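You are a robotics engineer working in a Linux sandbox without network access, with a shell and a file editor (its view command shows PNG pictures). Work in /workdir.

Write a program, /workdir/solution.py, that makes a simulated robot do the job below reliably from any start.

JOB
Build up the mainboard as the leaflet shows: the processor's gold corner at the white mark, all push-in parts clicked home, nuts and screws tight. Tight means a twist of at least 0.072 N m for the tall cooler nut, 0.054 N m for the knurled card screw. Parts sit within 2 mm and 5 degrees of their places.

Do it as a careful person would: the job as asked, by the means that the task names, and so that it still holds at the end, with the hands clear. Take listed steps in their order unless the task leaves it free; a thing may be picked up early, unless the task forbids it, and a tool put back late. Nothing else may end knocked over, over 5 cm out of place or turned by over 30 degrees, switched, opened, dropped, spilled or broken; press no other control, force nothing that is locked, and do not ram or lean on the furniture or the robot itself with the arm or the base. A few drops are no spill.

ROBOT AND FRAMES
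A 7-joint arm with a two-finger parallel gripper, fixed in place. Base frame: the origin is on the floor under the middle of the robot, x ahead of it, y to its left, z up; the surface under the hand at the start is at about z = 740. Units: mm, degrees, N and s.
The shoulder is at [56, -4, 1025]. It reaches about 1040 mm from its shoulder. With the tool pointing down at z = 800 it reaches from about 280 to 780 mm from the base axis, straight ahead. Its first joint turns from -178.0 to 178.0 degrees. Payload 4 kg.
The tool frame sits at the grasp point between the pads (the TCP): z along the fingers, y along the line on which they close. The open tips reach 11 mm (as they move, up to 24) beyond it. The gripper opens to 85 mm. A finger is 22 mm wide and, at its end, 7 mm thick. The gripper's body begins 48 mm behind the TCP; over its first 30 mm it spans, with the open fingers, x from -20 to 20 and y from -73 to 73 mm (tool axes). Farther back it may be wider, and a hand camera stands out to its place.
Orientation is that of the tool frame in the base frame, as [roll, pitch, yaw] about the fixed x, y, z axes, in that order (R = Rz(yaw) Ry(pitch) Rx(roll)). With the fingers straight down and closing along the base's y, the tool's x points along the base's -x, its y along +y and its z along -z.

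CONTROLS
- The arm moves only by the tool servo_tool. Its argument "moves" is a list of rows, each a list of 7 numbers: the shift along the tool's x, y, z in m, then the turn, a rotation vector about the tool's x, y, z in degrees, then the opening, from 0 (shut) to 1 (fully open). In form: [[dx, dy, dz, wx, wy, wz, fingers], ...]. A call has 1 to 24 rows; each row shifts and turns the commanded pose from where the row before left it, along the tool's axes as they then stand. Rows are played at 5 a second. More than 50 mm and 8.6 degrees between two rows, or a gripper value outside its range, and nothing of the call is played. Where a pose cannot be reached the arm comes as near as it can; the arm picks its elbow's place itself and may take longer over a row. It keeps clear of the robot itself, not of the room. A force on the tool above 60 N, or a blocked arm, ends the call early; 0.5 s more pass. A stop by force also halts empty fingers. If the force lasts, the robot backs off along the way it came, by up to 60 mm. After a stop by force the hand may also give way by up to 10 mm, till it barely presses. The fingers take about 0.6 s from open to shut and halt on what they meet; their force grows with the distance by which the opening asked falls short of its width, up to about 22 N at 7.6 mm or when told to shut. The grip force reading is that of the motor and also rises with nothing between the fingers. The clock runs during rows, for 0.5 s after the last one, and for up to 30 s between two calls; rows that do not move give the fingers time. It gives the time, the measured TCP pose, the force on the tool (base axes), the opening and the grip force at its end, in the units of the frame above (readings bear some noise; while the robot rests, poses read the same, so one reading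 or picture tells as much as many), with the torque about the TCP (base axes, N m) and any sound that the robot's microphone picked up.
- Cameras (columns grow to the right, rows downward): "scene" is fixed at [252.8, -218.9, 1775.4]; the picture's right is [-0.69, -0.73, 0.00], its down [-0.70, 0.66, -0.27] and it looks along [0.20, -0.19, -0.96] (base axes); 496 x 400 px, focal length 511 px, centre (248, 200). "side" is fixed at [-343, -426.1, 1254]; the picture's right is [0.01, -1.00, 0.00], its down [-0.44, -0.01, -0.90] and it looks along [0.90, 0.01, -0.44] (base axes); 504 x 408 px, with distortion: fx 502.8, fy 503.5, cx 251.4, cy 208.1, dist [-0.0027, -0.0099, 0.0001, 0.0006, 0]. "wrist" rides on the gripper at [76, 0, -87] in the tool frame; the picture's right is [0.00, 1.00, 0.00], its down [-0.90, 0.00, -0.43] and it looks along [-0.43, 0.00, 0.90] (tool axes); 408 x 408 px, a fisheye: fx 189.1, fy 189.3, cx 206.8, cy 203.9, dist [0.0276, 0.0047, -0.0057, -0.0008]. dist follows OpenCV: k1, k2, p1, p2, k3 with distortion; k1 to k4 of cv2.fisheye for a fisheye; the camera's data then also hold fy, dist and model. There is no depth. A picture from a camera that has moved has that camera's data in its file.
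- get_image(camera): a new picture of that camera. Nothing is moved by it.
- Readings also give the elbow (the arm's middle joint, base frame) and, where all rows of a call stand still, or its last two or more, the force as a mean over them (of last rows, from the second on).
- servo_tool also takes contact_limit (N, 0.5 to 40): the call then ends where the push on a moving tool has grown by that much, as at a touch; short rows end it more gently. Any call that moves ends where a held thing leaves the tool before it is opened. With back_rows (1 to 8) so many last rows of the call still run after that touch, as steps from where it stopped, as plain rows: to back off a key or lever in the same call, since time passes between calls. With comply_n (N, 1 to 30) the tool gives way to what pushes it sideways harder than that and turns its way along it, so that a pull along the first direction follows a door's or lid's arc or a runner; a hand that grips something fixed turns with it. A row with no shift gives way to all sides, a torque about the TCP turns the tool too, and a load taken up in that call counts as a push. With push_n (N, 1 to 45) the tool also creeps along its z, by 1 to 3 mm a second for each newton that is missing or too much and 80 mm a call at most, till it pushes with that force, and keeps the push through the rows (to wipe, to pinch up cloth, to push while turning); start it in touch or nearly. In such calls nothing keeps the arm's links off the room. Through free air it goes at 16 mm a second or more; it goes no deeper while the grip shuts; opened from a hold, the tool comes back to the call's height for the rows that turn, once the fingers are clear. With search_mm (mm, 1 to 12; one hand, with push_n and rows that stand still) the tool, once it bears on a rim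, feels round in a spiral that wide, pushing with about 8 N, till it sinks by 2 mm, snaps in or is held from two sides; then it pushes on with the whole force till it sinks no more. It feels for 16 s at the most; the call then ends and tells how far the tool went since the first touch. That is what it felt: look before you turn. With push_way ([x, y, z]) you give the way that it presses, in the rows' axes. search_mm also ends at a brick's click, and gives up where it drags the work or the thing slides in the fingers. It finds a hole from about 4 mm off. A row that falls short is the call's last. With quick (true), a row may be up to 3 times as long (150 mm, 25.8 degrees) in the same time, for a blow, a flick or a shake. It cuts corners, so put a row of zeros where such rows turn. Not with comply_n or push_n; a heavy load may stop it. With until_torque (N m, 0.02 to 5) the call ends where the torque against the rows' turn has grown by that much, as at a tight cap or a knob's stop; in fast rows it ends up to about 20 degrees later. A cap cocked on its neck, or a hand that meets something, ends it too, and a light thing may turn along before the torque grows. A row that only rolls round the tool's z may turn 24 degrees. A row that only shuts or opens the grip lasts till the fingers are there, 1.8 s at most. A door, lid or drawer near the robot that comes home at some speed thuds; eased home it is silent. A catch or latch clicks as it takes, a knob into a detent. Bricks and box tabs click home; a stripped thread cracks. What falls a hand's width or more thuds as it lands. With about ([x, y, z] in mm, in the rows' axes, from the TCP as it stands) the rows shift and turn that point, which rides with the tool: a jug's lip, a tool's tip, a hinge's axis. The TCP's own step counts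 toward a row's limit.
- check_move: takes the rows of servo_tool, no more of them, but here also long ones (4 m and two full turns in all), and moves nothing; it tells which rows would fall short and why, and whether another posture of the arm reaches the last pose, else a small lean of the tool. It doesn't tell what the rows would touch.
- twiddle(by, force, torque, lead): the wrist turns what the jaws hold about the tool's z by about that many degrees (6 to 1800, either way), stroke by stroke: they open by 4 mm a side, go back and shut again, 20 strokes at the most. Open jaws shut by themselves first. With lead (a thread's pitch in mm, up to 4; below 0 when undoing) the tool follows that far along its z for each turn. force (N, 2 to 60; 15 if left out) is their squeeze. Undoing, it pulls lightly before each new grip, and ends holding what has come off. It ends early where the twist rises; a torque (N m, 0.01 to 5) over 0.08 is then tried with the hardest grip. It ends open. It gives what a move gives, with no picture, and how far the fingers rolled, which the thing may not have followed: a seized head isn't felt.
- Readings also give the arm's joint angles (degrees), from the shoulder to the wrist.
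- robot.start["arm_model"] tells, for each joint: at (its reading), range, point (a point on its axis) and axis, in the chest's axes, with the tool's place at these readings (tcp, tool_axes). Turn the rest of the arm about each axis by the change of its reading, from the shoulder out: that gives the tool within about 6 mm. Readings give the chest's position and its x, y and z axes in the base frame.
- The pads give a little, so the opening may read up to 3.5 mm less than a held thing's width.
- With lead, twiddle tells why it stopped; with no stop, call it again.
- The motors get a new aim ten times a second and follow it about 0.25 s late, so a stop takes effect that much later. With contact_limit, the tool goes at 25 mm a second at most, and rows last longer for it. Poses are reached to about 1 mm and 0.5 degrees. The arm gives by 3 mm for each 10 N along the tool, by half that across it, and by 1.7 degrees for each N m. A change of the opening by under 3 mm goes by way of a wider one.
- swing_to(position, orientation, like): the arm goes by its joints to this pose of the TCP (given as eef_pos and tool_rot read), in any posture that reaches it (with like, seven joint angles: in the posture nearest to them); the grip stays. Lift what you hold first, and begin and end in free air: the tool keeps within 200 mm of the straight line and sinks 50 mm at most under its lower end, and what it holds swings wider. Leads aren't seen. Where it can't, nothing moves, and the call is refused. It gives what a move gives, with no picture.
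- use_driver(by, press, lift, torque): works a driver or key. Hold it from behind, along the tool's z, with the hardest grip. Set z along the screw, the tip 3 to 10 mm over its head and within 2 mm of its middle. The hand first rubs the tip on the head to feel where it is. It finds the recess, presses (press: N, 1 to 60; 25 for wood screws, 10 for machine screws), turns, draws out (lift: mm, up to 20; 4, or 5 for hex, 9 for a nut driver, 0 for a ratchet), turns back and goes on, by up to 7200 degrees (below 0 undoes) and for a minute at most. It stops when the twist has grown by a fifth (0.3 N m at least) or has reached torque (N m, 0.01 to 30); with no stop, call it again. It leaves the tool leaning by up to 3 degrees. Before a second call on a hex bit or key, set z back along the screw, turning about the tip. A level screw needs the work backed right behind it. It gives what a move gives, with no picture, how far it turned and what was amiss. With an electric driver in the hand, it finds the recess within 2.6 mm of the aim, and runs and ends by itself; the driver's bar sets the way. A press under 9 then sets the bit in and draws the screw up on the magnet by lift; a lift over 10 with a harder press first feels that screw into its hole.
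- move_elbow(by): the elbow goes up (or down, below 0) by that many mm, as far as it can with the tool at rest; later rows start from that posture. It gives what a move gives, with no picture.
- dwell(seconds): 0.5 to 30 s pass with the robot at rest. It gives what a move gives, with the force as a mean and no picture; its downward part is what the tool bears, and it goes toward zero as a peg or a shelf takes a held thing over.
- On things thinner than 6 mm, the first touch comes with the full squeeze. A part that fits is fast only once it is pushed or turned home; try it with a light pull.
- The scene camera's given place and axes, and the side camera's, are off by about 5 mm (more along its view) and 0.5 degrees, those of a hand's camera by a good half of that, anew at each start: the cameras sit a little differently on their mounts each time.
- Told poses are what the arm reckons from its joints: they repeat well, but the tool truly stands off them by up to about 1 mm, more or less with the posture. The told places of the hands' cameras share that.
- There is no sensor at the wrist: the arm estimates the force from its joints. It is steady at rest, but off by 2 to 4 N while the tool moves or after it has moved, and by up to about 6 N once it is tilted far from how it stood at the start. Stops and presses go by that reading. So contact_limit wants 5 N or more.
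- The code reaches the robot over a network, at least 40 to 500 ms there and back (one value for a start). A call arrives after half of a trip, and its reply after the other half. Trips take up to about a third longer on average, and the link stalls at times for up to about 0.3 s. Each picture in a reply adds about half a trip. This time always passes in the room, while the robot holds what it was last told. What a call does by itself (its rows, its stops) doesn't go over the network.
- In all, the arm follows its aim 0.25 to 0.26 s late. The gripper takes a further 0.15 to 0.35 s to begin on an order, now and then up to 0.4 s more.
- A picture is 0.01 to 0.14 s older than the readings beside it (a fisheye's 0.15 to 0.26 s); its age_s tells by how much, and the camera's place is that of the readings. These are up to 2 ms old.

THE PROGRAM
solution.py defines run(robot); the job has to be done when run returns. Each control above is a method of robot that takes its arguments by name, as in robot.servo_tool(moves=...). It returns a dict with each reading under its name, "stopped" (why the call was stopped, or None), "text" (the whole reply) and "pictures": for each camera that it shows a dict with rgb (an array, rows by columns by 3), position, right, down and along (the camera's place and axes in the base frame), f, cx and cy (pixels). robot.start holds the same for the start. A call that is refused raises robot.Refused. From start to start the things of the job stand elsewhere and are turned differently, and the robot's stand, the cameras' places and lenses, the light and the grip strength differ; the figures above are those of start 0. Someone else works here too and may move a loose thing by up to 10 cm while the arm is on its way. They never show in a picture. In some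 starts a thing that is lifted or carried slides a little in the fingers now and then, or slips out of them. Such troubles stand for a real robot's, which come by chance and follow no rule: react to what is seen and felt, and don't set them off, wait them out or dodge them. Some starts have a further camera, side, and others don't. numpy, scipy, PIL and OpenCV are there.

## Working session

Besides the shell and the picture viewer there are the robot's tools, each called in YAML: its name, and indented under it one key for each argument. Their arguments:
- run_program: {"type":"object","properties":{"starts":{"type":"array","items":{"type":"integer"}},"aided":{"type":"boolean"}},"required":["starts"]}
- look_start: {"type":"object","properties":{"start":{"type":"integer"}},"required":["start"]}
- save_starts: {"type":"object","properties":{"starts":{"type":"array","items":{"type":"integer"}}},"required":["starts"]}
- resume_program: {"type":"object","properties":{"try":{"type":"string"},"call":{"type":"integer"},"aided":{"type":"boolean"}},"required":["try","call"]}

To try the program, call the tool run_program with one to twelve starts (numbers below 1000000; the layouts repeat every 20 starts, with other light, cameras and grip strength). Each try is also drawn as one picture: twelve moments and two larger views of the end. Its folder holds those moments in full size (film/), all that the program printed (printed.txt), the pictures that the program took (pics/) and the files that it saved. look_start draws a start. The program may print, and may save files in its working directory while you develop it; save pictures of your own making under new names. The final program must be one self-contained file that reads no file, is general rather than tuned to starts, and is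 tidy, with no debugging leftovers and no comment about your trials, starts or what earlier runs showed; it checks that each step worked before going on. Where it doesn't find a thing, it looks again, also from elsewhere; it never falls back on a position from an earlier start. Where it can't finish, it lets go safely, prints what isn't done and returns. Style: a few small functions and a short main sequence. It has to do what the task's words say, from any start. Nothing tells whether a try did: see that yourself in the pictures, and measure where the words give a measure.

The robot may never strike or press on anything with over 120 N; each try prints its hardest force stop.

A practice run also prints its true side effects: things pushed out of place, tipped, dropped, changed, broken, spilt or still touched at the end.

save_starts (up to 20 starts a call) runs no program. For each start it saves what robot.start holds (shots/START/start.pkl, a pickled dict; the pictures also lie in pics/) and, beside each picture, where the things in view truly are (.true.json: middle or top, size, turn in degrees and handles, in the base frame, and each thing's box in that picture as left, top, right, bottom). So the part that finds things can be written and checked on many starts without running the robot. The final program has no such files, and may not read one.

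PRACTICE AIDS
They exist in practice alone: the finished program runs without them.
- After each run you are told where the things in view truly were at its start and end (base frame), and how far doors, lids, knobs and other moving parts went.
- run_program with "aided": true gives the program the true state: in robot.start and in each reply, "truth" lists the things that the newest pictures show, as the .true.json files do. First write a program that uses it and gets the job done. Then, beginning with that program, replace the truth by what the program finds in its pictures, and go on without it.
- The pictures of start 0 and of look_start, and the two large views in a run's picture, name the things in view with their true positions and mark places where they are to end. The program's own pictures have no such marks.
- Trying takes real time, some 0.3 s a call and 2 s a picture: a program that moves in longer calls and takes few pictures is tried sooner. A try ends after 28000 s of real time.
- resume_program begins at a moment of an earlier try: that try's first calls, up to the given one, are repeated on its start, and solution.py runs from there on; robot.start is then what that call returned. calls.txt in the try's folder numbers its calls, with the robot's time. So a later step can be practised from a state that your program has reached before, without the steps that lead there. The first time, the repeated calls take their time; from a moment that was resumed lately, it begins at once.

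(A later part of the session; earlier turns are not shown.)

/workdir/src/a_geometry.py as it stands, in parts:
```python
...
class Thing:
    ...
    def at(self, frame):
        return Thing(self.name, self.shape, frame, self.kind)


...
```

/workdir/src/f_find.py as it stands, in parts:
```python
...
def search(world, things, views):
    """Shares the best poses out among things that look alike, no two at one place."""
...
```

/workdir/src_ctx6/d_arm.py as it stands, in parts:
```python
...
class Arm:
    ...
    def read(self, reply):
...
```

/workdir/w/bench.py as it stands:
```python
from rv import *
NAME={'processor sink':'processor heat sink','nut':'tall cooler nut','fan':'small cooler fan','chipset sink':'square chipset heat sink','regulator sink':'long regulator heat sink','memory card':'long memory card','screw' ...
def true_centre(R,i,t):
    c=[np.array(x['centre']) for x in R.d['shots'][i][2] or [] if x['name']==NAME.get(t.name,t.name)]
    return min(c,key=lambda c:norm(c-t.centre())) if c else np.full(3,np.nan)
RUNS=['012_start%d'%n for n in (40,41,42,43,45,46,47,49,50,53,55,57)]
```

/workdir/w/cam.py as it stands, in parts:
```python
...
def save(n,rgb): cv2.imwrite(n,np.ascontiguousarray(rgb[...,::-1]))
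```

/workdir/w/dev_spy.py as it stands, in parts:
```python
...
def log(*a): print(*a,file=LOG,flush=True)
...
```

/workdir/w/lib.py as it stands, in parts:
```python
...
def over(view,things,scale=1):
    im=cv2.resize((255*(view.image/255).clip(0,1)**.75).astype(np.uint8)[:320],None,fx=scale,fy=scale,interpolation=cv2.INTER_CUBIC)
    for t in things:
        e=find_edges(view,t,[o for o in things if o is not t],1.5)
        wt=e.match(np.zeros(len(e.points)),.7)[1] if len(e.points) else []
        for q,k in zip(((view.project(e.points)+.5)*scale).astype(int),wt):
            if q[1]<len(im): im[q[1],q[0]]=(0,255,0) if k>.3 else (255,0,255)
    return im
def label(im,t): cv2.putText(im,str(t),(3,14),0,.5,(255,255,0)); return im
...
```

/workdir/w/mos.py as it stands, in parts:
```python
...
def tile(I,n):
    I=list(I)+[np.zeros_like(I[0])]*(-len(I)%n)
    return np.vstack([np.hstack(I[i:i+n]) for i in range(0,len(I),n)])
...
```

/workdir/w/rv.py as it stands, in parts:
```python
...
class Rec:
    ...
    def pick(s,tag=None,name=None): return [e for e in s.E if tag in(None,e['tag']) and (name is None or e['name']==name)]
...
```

```bash
cd /workdir/w; cat ins.py; python3 - <<'E'
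import re,glob
for f in sorted(glob.glob('/workdir/runs/012*/log.txt')):
    L=open(f).read().split('\n')
    for i,l in enumerate(L):
        if l.startswith('INSTALL'):
            z=float(re.findall(r'[-\d.]+',l.split('[')[1])[2]); out=[]
            for m in L[i+1:i+16]:
                if not m.startswith('   #') or 'picture' in m: break
                if 'twiddle' in m: break
                p=re.search(r'\[([^\]]*)\] F \[([^\]]*)\]',m); zz=float(p[1].split()[2])-z; F=float(p[2].split()[2])
                tag='T' if 'contact_limit' in m else 'S' if 'search' in m else 'P' if 'push_n' in m else ''
                if tag or 'heard' in m: out.append(f"{tag}{zz:.1f}/{F:.0f}"+''.join('!'+x for x in re.findall('snap|pop',' '.join(re.findall('heard:[^|]*',m)))))
            print(f[-10:-8],l.split(' seat')[0][8:],*out)
E
```

```text
import re,sys,glob
import numpy as np
for f in sorted(glob.glob(f'/workdir/runs/{sys.argv[1]}*/log.txt')):
    L=open(f).read().split('\n')
    for i,l in enumerate(L):
        m=re.match(r'INSTALL (.*) seat tool at \[(.*?)\] z \[(.*)\]',l)
        if m and (len(sys.argv)<3 or re.search(sys.argv[2],m[1])):
            t=np.array(m[2].split(),float); out=[]
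            for k in L[i+1:]:
                if not k.startswith('   #'): out.append(k[:12]); break
                mm=re.match(r'\s+#\d+ t(\d+) (\w+) \d+ (\{.*?\})? ?\[(.*?)\] F \[(.*?)\] Tz \S+ w (\S+) j3 \S+ ?(.*)',k)
                if mm and (mm[3] or 'heard' in k) and mm[2]!='twiddle':
                    d=np.array(mm[4].split(),float)-t
                    out.append(f"{'P'+re.search(r'push_n.: ([0-9]+)',mm[3])[1]+'s'*('search' in mm[3]) if mm[3] and 'push' in mm[3] else 'T' if mm[3] else ''}({d[0]:.1f},{d[1]:.1f},{d[2]:.1f})F{float(mm[5].split()[2]):.0f}"+''.join('*'+s for s in re.findall('snap|pop|thud|left the',mm[7])))
            print(f[-12:-8],m[1][:9],'tilt%.0f'%np.degrees(np.arccos(-float(m[3].split(',')[2]))),' '.join(out))
40 coin cell T-1.6/1!snap
40 graphics card T8.3/2 S7.5/8 T31.5/3 P30.9/16 P30.5/29 P30.1/44
40 screw T5.1/-2 S1.1/9
41 coin cell T-0.9/3!snap
41 network card T7.0/0!snap
41 graphics card T1.7/1 S-0.2/1!snap
41 screw T6.7/1 S4.3/2
41 screw T5.6/1 S5.1/-1
42 processor T0.4/-0 S-0.4/1
42 beeper T-1.2/-1!snap
42 memory card T9.0/-2 S-0.5/-2!snap
42 memory card T7.6/-6 S-0.9/-2!snap
42 memory card T4.8/-3 S1.6/8
42 memory card T1.7/-1 S0.2/10
42 processor sink T0.5/0 S-0.1/4
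42 nut T4.4/-2 S3.3/7
42 nut T3.6/-0 S3.4/-2
42 fan T-0.5/-1!snap
43 coin cell T-2.0/3 S-2.8/0!snap
45 processor T0.2/1 S2.2/9
45 beeper T0.7/1 S-0.2/0!snap
45 memory card T7.2/-4 S-0.1/1!snap
45 memory card T9.9/1 S-0.5/2!snap
45 memory card T6.3/-4 S-0.6/1!snap
45 processor sink T0.7/-2 S0.2/-2
45 nut T4.6/0 S4.1/1
45 nut T5.6/0 S4.7/5
45 fan T-0.2/0!snap
46 coin cell T-0.6/2!snap
47 processor T0.2/1 S0.1/11
47 beeper T0.0/-2!snap
47 memory card T9.4/0 S-0.8/1!snap
47 memory card T6.4/-3 S1.2/-2 T14.4/1 P11.8/14!snap
47 memory card T9.0/0 S-1.3/1!snap
47 processor sink T0.1/0 S0.3/-2
47 nut T3.9/1 S3.3/2
47 nut T3.8/2 S2.2/8
47 fan T-0.9/0!snap
49 coin cell T-1.3/1!snap
49 network card T2.6/-2!snap
49 graphics card T13.5/1 S13.5/4
49 graphics card T0.4/-2 S-1.1/-2!snap
49 screw T4.4/2 S3.4/8
49 screw T4.2/0 S3.9/-1
50 coin cell T-1.6/1!snap
50 screw T3.8/0 S3.4/-1
53 processor T0.2/3 S0.1/8
53 beeper T-0.1/1!snap
53 memory card T10.6/1 S-0.2/3!snap
53 memory card T7.1/0 S2.9/8 T18.0/4 P17.1/14 P13.7/26!snap
53 memory card T6.4/-2 S2.8/8 T17.6/0 P16.8/14 P12.8/29!snap
53 processor sink T1.0/0 S-0.3/9
53 nut T4.1/4 S2.5/8
53 fan T-0.9/3!snap
55 coin cell T1.4/0!snap
55 network card T2.5/2 S1.8/1!snap
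55 screw T6.8/-1 S1.9/1
```

```bash
cd /workdir/w; export OMP_NUM_THREADS=1 OPENBLAS_NUM_THREADS=1; python3 ins.py 012 "graph|net"; for n in 49 40; do grep -n -B22 -A8 "INSTALL graphics" ../runs/012_start$n/log.txt | cut -c1-260 | head -32; done; cat > v7.py <<'E'
from data import *
ims=[]
for n in (49,40,41):
    R=Rec(f'012_start{n}')
    for e in R.pick('held','graphics card')[-3:]:
        w,t,V=R.at(e); ims.append(label(over(V[0],[t,w.board],1.3),f"{n} {e['shots']}"))
save('t.png',tile(ims,3))
E
python3 v7.py
```

```text
rt40 graphics  tilt14 T(-0.1,0.6,8.3)F2 P24s(0.1,-2.0,7.5)F8 T(5.6,3.3,31.5)F3 P15(5.4,4.0,30.9)F16 P28(4.7,4.3,30.5)F29 P42(4.5,4.6,30.1)F44 TROUBLE grap
rt41 network c tilt0 T(0.2,0.1,7.0)F0*snap DONE network
rt41 graphics  tilt11 T(-0.2,0.2,1.7)F1 P24s(-0.6,-1.1,-0.2)F1*snap DONE graphic
rt49 network c tilt14 T(0.0,-0.2,2.6)F-2*snap DONE network
rt49 graphics  tilt30 T(-0.2,-0.1,13.5)F1 P24s(0.3,-1.3,13.5)F4 TROUBLE grap
rt49 graphics  tilt14 T(0.3,0.5,0.4)F-2 P24s(0.2,-1.2,-1.1)F-2*snap DONE graphic
rt55 network c tilt28 T(1.0,0.2,2.5)F2 P24s(1.3,-1.7,1.8)F1*snap DONE network
290-PLAN graphics card [-311.4 -213.9    8.6] up [0.02, -1.0, 0.03] -> seat cost 2.0+1.1+0.6 w12.8 z [0.5, 0.87, -0.04] out 0 [] cpu 0
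291-   #260 t451 servo_tool 5  [-303.1 -282.7   40.7] F [-2.3 -0.3 -0.8] Tz 0.72 w 25.0 j3 1 
292-   #261 t452 dwell 0  [-303.4 -282.9   40.9] F [-2.4 -0.5 -1. ] Tz 0.58 w 25.0 j3 1 
293-   #262 picture 55
294-confirm graphics card True q0.26 gain2.95 moved [-0.1 -0.  -0.6] [ 0.2  0.3 -0. ]
295-   #263 t453 servo_tool 1  [-304.2 -282.8    9.7] F [-3.8  0.  -1.9] Tz 0.8 w 25.0 j3 1 
296-   #264 t454 dwell 0  [-304.2 -282.8   10.2] F [-3.6  0.3 -2.3] Tz 0.74 w 25.0 j3 1 
297-   #265 t455 servo_tool 1  [-303.4 -284.    10.2] F [-3.4 -0.2 -3.2] Tz 0.7 w 25.0 j3 0 
298-   #266 t457 servo_tool 1 {'contact_limit': 9} [-285.9 -253.7    9.4] F [-2.7 -0.1 -2.2] Tz 0.54 w 25.0 j3 3 
299-   #267 t458 dwell 0  [-286.1 -253.5    9.4] F [-3.  -0.3 -2.6] Tz 0.57 w 25.0 j3 3 
300-   #268 t459 servo_tool 1  [-286.6 -252.4    9.5] F [-3.1 -0.2 -3.2] Tz 0.48 w 25.0 j3 4 
301-   #269 t460 servo_tool 3  [-286.8 -252.4    9.5] F [-3.  -0.3 -2.8] Tz 0.53 w 12.8 j3 4 
302-   #270 t462 servo_tool 1 {'contact_limit': 20} [-286.6 -252.5   29.3] F [-2.8 -1.1 -5.1] Tz 0.24 w 12.8 j3 4 
303-   #271 t463 servo_tool 4  [-286.  -253.   188.2] F [-2.5 -1.4 -4.6] Tz 0.57 w 12.8 j3 4 
304-   #272 t470 swing_to 0  [-53.8  37.6 202.7] F [-0.3  1.9 -1.7] Tz 0.12 w 12.8 j3 -0 
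305-   #273 t471 servo_tool 2  [-53.3  37.5 117.8] F [-2.5  1.2  4. ] Tz 0.18 w 12.8 j3 0 
306-   #274 t472 dwell 0  [-53.3  37.5 117.8] F [-2.6  1.2  3.8] Tz 0.14 w 12.8 j3 0 
307-   #275 picture 56
308-held graphics card slide 0.0 [0. 0. 0.] [-0. -0. -0.]
309-   #276 t474 servo_tool 1 {'contact_limit': 8} [-53.2  38.5 100.7] F [-2.8  1.7  3.7] Tz 0.16 w 12.8 j3 1 
310-   #277 t475 dwell 0  [-53.3  38.2 100.3] F [-2.3 -0.2  6.5] Tz 0.05 w 12.8 j3 1 
311-   #278 t476 servo_tool 1  [-53.1  37.9 100.3] F [-1.9  0.6  1.8] Tz 0.03 w 12.8 j3 1 
312:INSTALL graphics card seat tool at [-52.9  37.9  87. ] z [-0.0, -0.5, -0.87]
313-   #279 t477 servo_tool 1 {'contact_limit': 6} [-53.1  37.8 100.5] F [-1.6 -0.2  0.6] Tz 0.09 w 12.8 j3 1 stopped in row 1: contact
314-   #280 t494 servo_tool 6 {'push_n': 24, 'search_mm': 4} [-52.6  36.6 100.5] F [ 0.9 -0.5  4.2] Tz -0.06 w 12.8 j3 1 the tool went since the first touch: [-1.4, 0.5, 0.0]
315-   #281 t495 dwell 0  [-52.6  36.5 100.5] F [ 1.  -0.4  4. ] Tz -0.03 w 12.8 j3 1 
316-   #282 t496 servo_tool 1  [-52.7  36.3 100.6] F [0.8 0.8 3.3] Tz -0.03 w 12.8 j3 1 
317-   #283 t498 servo_tool 3  [-52.8  36.4 100.6] F [-0.1 -1.1 -1.4] Tz -0.09 w 25.0 j3 1 
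318-   #284 t499 servo_tool 1  [-52.6  53.1 128.3] F [-0.4 -1.  -0.9] Tz 0.03 w 25.0 j3 1 
319-   #285 t502 servo_tool 14  [-48.6  43.  123. ] F [-2.   0.5  0.5] Tz -0.19 w 0.0 j3 13 stopped in row 11: the held thing left the tool; the commanded pose is now the measured one
320-   #286 t503 dwell 0  [-48.5  43.3 123. ] F [-1.9  0.5  0.6] Tz -0.19 w 0.0 j3 13 
--
361-   #330 t645 dwell 0  [ -34.5 -137.3   95.5] F [-1.6 -0.3 -1.1] Tz -0.12 w 0.0 j3 -19 
362-   #331 t647 servo_tool 3  [ -34.5 -137.3   95.6] F [-0.8  0.1 -0.7] Tz -0.01 w 12.1 j3 -18 
363-   #332 t648 servo_tool 1  [ -34.4 -137.7  126. ] F [-2.3  0.2 -3.3] Tz 0.06 w 12.1 j3 -20 
364-PLAN graphics card [-214.   132.8   43.2] up [-0.03, -0.0, 1.0] -> seat cost 1.2+2.5+0.3 w12.8 z [0.26, 0.13, -0.96] out 0 [] cpu 0
365-   #333 t652 servo_tool 10  [-194.9  140.3  132.8] F [-3.4  1.2 -1.4] Tz 0.22 w 24.9 j3 -14 
366-   #334 t653 dwell 0  [-194.3  140.3  133.1] F [-3.4  2.2 -1.3] Tz 0.27 w 24.9 j3 -14 
367-   #335 picture 79
368-confirm graphics card True q0.25 gain2.26 moved [-0.8 -0.3 -0. ] [ 2.  -1.2 -0.2]
369-   #336 t655 servo_tool 1  [-194.5  141.4  104.1] F [-0.7  0.4 -2.3] Tz 0.0 w 24.9 j3 -14 
370-   #337 t656 dwell 0  [-193.8  141.   101.5] F [-2.6  1.1 -0.1] Tz 0.05 w 24.9 j3 -14 
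371-   #338 t658 servo_tool 1  [-193.3  140.8  100.6] F [-2.4  0.7  0.3] Tz 0.02 w 24.9 j3 -14 
372-   #339 t659 servo_tool 1 {'contact_limit': 9} [-189.1  142.9   81.3] F [-3.4  2.3 -1.1] Tz 0.2 w 24.9 j3 -14 
373-   #340 t660 dwell 0  [-189.   142.9   81.7] F [-3.2  2.1 -1. ] Tz 0.19 w 24.9 j3 -14 
374-   #341 t662 servo_tool 1  [-188.3  143.7   81.4] F [-3.1  1.7 -0.3] Tz 0.2 w 24.9 j3 -14 
375-   #342 t663 servo_tool 3  [-188.1  143.4   81.5] F [-2.1  0.7  0.2] Tz 0.07 w 12.8 j3 -14 
376-   #343 t665 servo_tool 1 {'contact_limit': 20} [-188.7  143.9  101.6] F [-2.4  0.5 -1.6] Tz 0.01 w 12.8 j3 -14 
377-   #344 t670 servo_tool 19  [-52.7  34.9 116.9] F [-2.   0.8 -0.7] Tz 0.04 w 12.8 j3 -8 
378-   #345 t671 dwell 0  [-52.8  34.8 117. ] F [-2.3  1.2 -1.3] Tz -0.01 w 12.8 j3 -8 
379-   #346 picture 80
380-held graphics card slide 0.0 [0. 0. 0.] [ 0. -0.  0.]
381-   #347 t673 servo_tool 1 {'contact_limit': 8} [-53.2  34.  100. ] F [-2.2  2.6  3.1] Tz 0.04 w 12.8 j3 -8 
382-   #348 t675 dwell 0  [-53.2  34.   99.7] F [-2.6  2.9 -0.7] Tz 0.08 w 12.8 j3 -8 
383:INSTALL graphics card seat tool at [-53.3  33.8  87. ] z [-0.0, -0.26, -0.97]
384-   #349 t676 servo_tool 1 {'contact_limit': 6} [-53.4  34.4  95.3] F [-3.6  1.8  1.9] Tz -0.09 w 12.8 j3 -8 stopped in row 1: contact
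385-   #350 t694 servo_tool 6 {'push_n': 24, 'search_mm': 4} [-53.2  31.8  94.5] F [-1.7  0.9  7.9] Tz -0.07 w 12.8 j3 -7 the tool went since the first touch: [-1.4, 1.2, -0.6]
386-   #351 t695 dwell 0  [-53.2  31.8  94.5] F [-1.6  0.6  7.8] Tz -0.11 w 12.8 j3 -7 
387-   #352 t696 servo_tool 1  [-53.   31.7  94.4] F [-3.   2.   4.6] Tz -0.09 w 12.8 j3 -7 
388-   #353 t698 servo_tool 3  [-52.9  31.6  94.5] F [-4.1  0.3 -1.1] Tz -0.1 w 25.3 j3 -7 
389-   #354 t699 servo_tool 1  [-52.3  40.5 125.6] F [-2.   0.9 -0.1] Tz 0.1 w 25.3 j3 -7 
390-   #355 t703 servo_tool 14  [-48.4  35.4 117.5] F [-6.   5.3 11.6] Tz 0.13 w 0.0 j3 14 
391-   #356 t704 dwell 0  [-48.3  35.6 117.5] F [-6.3  5.9 11.6] Tz 0.12 w 0.0 j3 14 
```

View /workdir/w/t.png

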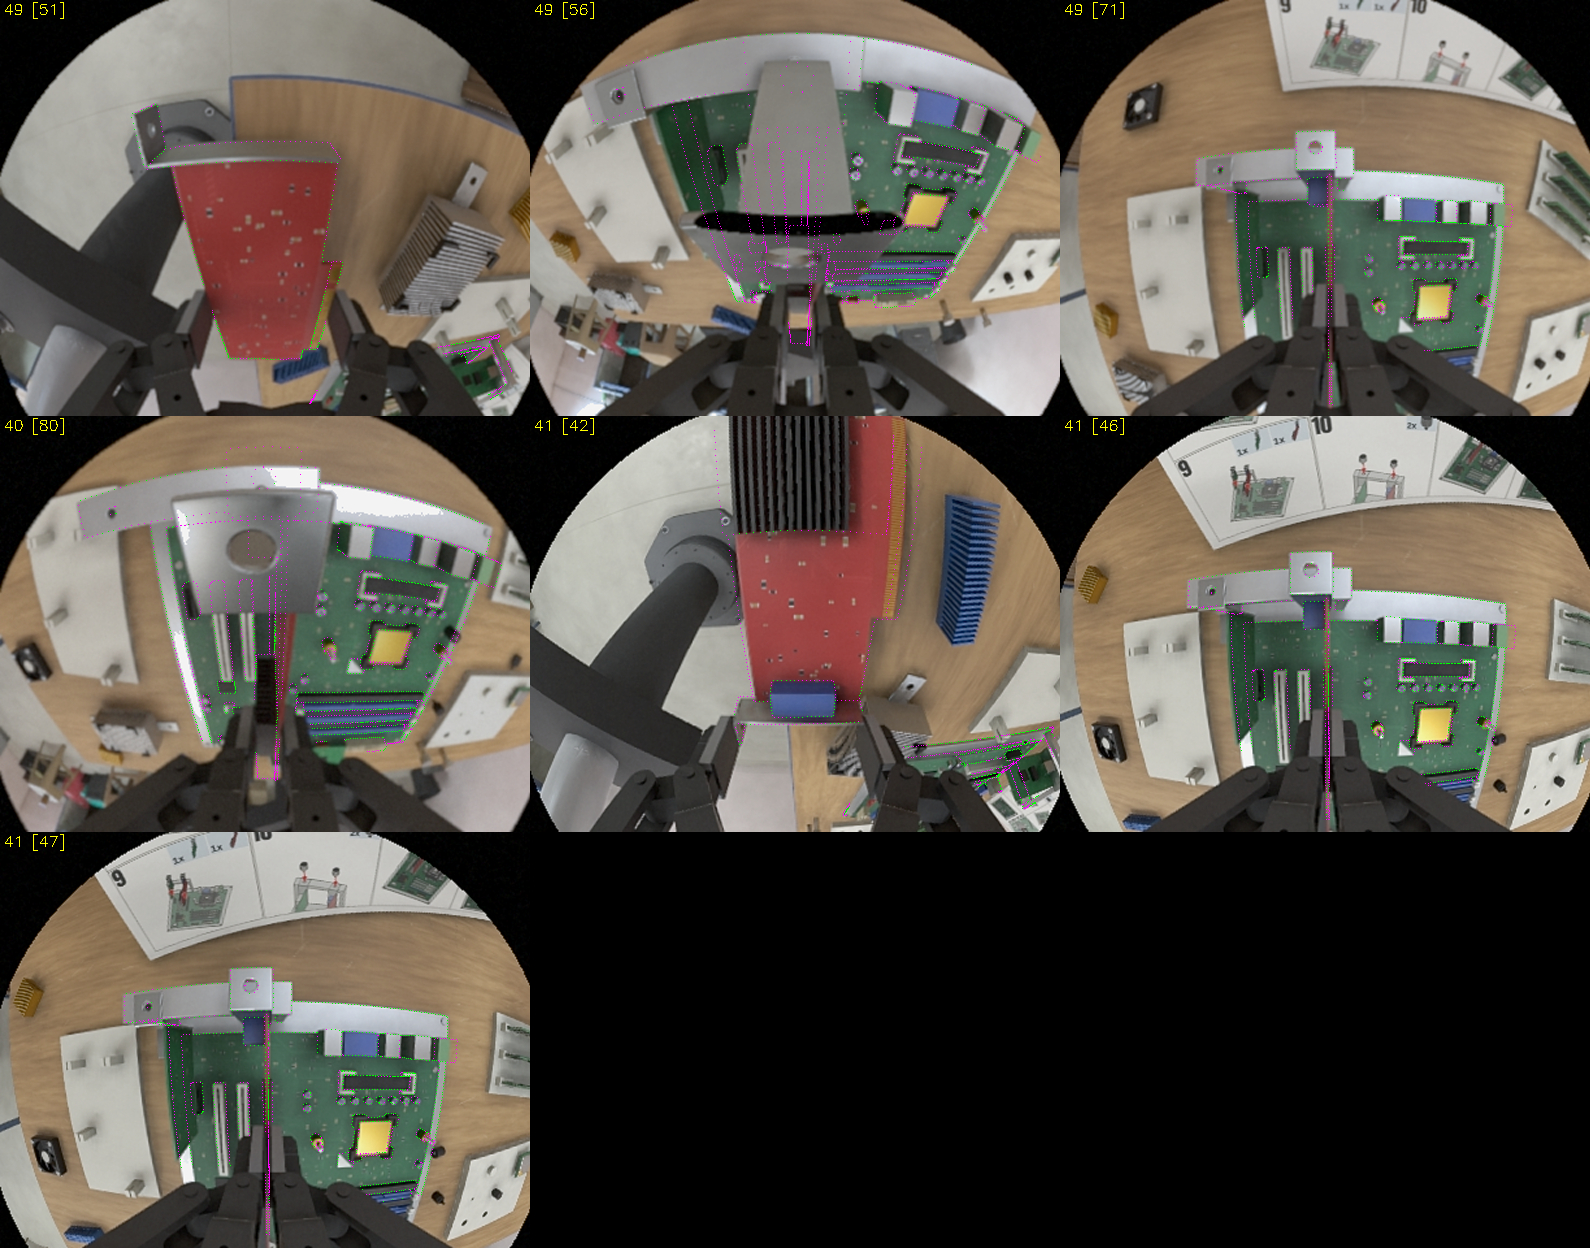

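```bash
cd /workdir/runs; grep -v "dwell\|picture" 012_start47/log.txt | sed -n '/PLAN processor/,/DONE processor/p' | cut -c1-200 | head -50; echo; grep -v "dwell\|picture" 012_start40/log.txt | grep -A9 "PLAN network" | head -24 | cut -c1-200; cat /tmp/s1.out
```

```text
PLAN processor [299.9 -34.9  22.9] up [0.0, -0.0, 1.0] -> seat cost 0.0+0.8+2.9 w30.0 z [0.0, -0.0, -1.0] out 0 [] cpu 0
   #65 t147 servo_tool 20  [299.8 -34.6 110.9] F [-1.9  0.7 -0.7] Tz 0.09 w 41.9 j3 18 
confirm processor True q0.45 gain0.83 moved [ 0.3 -0.1 -0. ] [ 0.1 -0.  -0.1]
   #68 t149 servo_tool 1  [300.1 -35.4  81.4] F [-2.4 -0.6  1.4] Tz -0.06 w 41.9 j3 18 
   #70 t151 servo_tool 1  [301.1 -34.9  81.6] F [-1.7  0.1  0.2] Tz 0.11 w 41.9 j3 18 
   #71 t153 servo_tool 1 {'contact_limit': 9} [300.2 -35.   45.8] F [-0.8 -0.4  0.6] Tz 0.12 w 41.9 j3 17 
   #73 t156 servo_tool 3  [300.3 -34.9  46.7] F [-0.7 -1.2  0.5] Tz 0.11 w 30.7 j3 17 
   #74 t158 servo_tool 1 {'contact_limit': 20} [300.6 -34.9  67.1] F [-1.9 -0.8  0.2] Tz -0.09 w 30.7 j3 18 
   #75 t160 servo_tool 8  [51.8 27.7 65.8] F [-2.2 -1.6 -1.7] Tz 0.14 w 30.7 j3 18 
   #79 t164 servo_tool 3  [52.3 27.5 65.7] F [-1.6 -1.7  0.3] Tz 0.1 w 12.1 j3 19 
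   #80 t165 servo_tool 2  [ 51.5  27.9 124.3] F [-0.9 -0.8 -0.1] Tz 0.07 w 12.1 j3 20 
TROUBLE processor
   #81 t168 servo_tool 5  [ 25.8  32.4 160.9] F [-1.6 -1.6  0.9] Tz 0.06 w 85.2 j3 13 
   #84 t172 servo_tool 14  [ 47.8   1.9 161.2] F [-0.3  0.4 -0.1] Tz 0.06 w 85.2 j3 3 
   #87 t177 servo_tool 14  [ 77.1  23.6 161.2] F [-0.1 -1.9  1.5] Tz 0.14 w 85.2 j3 -8 
   #90 t184 servo_tool 24  [-21.7 -10.6 160.7] F [-2.2 -1.6 -0.2] Tz -0.02 w 85.2 j3 10 
   #93 t186 servo_tool 1  [-21.7 -10.6 160.5] F [-2.  -1.6  0.9] Tz 0.04 w 85.2 j3 10 
   #94 t194 swing_to 0  [ 22.5 -10.2 160.4] F [-2.4 -1.1  1. ] Tz 0.15 w 85.2 j3 -0 
   #95 t195 servo_tool 1  [ 22.5 -10.3 160.4] F [-2.2 -1.2  0.9] Tz 0.14 w 85.2 j3 -0 
   #98 t200 servo_tool 14  [ 310.2 -205.3  194.5] F [-0.2 -1.3  0.1] Tz 0.16 w 85.2 j3 16 
   #101 t203 servo_tool 7  [ 110.2 -205.7  193.7] F [-2.8 -1.5  0.6] Tz 0.1 w 85.2 j3 14 
   #104 t207 servo_tool 7  [-110.6 -206.8  193.1] F [-1.3 -1.3  0.7] Tz 0.09 w 85.2 j3 6 
   #107 t210 servo_tool 7  [-310.6 -206.5  193. ] F [-2.1 -1.   1.2] Tz 0.13 w 85.2 j3 2 
   #110 t214 servo_tool 7  [-309.5   11.7  176.7] F [-3.2 -0.6  1.5] Tz 0.18 w 85.2 j3 5 
   #113 t217 servo_tool 7  [-109.1   11.   177.3] F [-1.4 -1.7 -0.5] Tz 0.03 w 85.2 j3 2 
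   #116 t221 servo_tool 7  [110.4  10.6 176.5] F [-2.7 -1.4  0.9] Tz 0.17 w 85.2 j3 0 
   #119 t224 servo_tool 7  [310.3  10.8 175.8] F [-1.1 -1.1 -0.3] Tz 0.1 w 85.2 j3 -0 
   #122 t234 servo_tool 14  [  6.9  21.3 105.2] F [-3.2  0.2  0.4] Tz -0.08 w 85.2 j3 11 
   #125 t240 servo_tool 21  [102.5   5.6 104.3] F [-2.5  0.   0.2] Tz 0.11 w 85.2 j3 -2 
stock; cpu 41
found processor [56.9 25.5 20.3] [0.11, 0.0, 0.99]
PLAN processor [56.9 25.5 20.3] up [0.11, 0.0, 0.99] -> seat cost 0.0+0.7+2.9 w30.0 z [0.11, -0.01, -0.99] out 0 [] cpu 0
   #128 t246 servo_tool 5  [ 50.3  25.9 109. ] F [-2.5 -1.5  0.4] Tz 0.17 w 42.5 j3 -12 
confirm processor True q0.40 gain1.74 moved [-0.1  0.2  0.7] [-1.8  2.3  0.1]
   #131 t248 servo_tool 1  [50.6 26.5 78.5] F [-1.  -0.5  1.3] Tz 0.07 w 42.5 j3 -10 
   #133 t250 servo_tool 1  [48.7 26.5 79. ] F [-1.9 -1.3  1.6] Tz 0.08 w 42.5 j3 -10 
   #134 t252 servo_tool 1 {'contact_limit': 9} [53.  25.6 43.5] F [-1.5 -1.2  1.3] Tz 0.17 w 42.5 j3 -9 
   #136 t256 servo_tool 3  [52.9 27.1 47. ] F [-1.4 -1.5  6.1] Tz 0.09 w 0.0 j3 -9 
   #137 t258 servo_tool 3  [53.  27.  47.2] F [-1.1 -0.6  1.4] Tz 0.08 w 41.9 j3 -9 
   #138 t259 servo_tool 1  [48.7 26.5 79.1] F [-1.4 -1.4  0.6] Tz 0.12 w 41.9 j3 -9 
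   #140 t261 servo_tool 2  [ 48.9  26.3 123.9] F [-1.9 -0.6 -0.3] Tz 0.06 w 41.9 j3 -10 
TROUBLE processor
   #141 t262 servo_tool 1  [ 48.9  26.5 124. ] F [-1.8  0.2 -0.2] Tz 0.04 w 85.2 j3 -10 
   #142 t271 swing_to 0  [ 31.1  30.4 161. ] F [-1.3 -0.8  0.2] Tz 0.1 w 85.2 j3 1 
   #143 t272 servo_tool 1  [ 31.1  30.3 160.6] F [-1.8 -0.8  0.4] Tz 0.07 w 85.2 j3 1 
   #146 t277 servo_tool 14  [ 52.7  -0.7 160.9] F [-1.8 -0.5  0.7] Tz -0.02 w 85.2 j3 -10 
   #149 t281 servo_tool 14  [ 82.   20.8 161.3] F [-1.6  0.7  0.6] Tz 0.15 w 85.2 j3 -20 
   #152 t288 servo_tool 24  [-22.2 -10.1 161.5] F [-2.   0.3  0.6] Tz -0.1 w 85.2 j3 -3 
   #155 t291 servo_tool 1  [-21.9 -10.1 161.4] F [-1.6 -0.2 -0.4] Tz -0.11 w 85.2 j3 -3 
   #156 t299 swing_to 0  [ 22.2  -9.8 159.9] F [-1.5 -1.4  1.6] Tz 0.1 w 85.2 j3 -0 

PLAN network card [ -15.1 -142.5   19.6] up [-0.02, 1.0, 0.07] -> [ 438.7 -209.9    8.2] cost 1.0+0.3+0.3 w16.1 z [0.02, 0.07, -1.0] out 0 [] cpu 1
   #85 t184 servo_tool 5  [ -37.1 -145.6  106.2] F [-1.1  0.4 -2. ] Tz 0.03 w 28.4 j3 -25 
confirm network card True q0.40 gain3.37 moved [ 0.5 -0.   0.1] [ 0.5  0.2 -0.1]
   #88 t188 servo_tool 1  [ -36.6 -146.1   75.3] F [-1.7 -0.7 -0.8] Tz 0.05 w 28.4 j3 -23 
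   #90 t190 servo_tool 1  [ -36.5 -144.7   75.7] F [-2.1 -0.9  0. ] Tz -0.03 w 28.4 j3 -23 
   #91 t192 servo_tool 1 {'contact_limit': 9} [ -36.7 -143.1   40.8] F [-1.2  1.8 -0.7] Tz 0.09 w 28.4 j3 -20 
   #93 t195 servo_tool 1  [ -35.6 -142.2   41.2] F [-1.4 -0.1 -0.8] Tz 0.06 w 28.4 j3 -20 
   #94 t197 servo_tool 3  [ -35.7 -142.7   41.3] F [-2.6  1.5 -0.2] Tz 0.09 w 16.1 j3 -20 
   #95 t198 servo_tool 1 {'contact_limit': 20} [ -35.7 -142.6   42.9] F [-3.2  0.8 -2.1] Tz 0.15 w 16.5 j3 -20 stopped in row 1: contact
   #96 t200 servo_tool 2  [ -36.2 -140.3   93.4] F [-2.2  1.8 -0.1] Tz -0.01 w 0.0 j3 -24 stopped in row 2: the held thing left the tool; the commanded pose is now the measured one
--
PLAN network card [ -15.1 -142.2   22.2] up [-0.04, 1.0, 0.06] -> [ 439.3 -209.9    8.2] cost 1.0+0.3+0.3 w16.1 z [0.04, 0.06, -1.0] out 0 [] cpu 1
   #145 t298 servo_tool 14  [ -37.4 -145.6  107. ] F [-3.5 -0.8  0.2] Tz -0.08 w 28.4 j3 -18 
confirm network card True q0.37 gain3.27 moved [ 0.1 -0.1  0. ] [0.6 0.7 0.2]
   #148 t301 servo_tool 1  [ -38.8 -144.8   77.8] F [-1.5 -0.8  0.9] Tz 0.22 w 28.4 j3 -17 
   #150 t304 servo_tool 1  [ -38.5 -144.    77.8] F [-3.1 -0.4  0.7] Tz 0.25 w 28.4 j3 -17 
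   #151 t306 servo_tool 1 {'contact_limit': 9} [ -37.7 -142.9   42.6] F [-0.1  0.9  0.7] Tz 0.03 w 28.4 j3 -14 
   #153 t308 servo_tool 1  [ -36.8 -141.8   42.9] F [-0.6  1.5  0.9] Tz 0.13 w 28.4 j3 -14 
   #154 t310 servo_tool 3  [ -36.9 -142.2   42.6] F [-1.6  2.6  2.4] Tz 0.14 w 16.1 j3 -14 
   #155 t312 servo_tool 1 {'contact_limit': 20} [ -36.7 -142.1   44.1] F [-2.5  0.3 -1.7] Tz 0.12 w 16.1 j3 -14 stopped in row 1: contact
   #156 t314 servo_tool 24  [ -35.1 -139.9   92.6] F [-2.1  0.4 -1.4] Tz 0.05 w 0.0 j3 -17 stopped in row 4: the held thing left the tool; the commanded pose is now the measured one
--
PLAN network card [ -13.4 -139.1   24.3] up [-0.06, 1.0, 0.03] -> [ 440.2 -209.9    8.2] cost 1.0+0.3+0.3 w16.1 z [0.06, 0.04, -1.0] out 0 [] cpu 1
   #203 t405 servo_tool 14  [ -37.6 -141.7  108.4] F [-3.1 -0.1 -2. ] Tz -0.06 w 27.9 j3 -41 
60 87s    |  (11)
61 72s tray:4(m553) beeper:12(m21)   |  (11)
62 76s stand:544(m24) rack:512(m90) beeper:270(m14) chipset:4(m203) nut:360(m12) screw:129(m12)   | nut? scr? bee? nut? nut? (14)
63 74s    | bee? (12)
```

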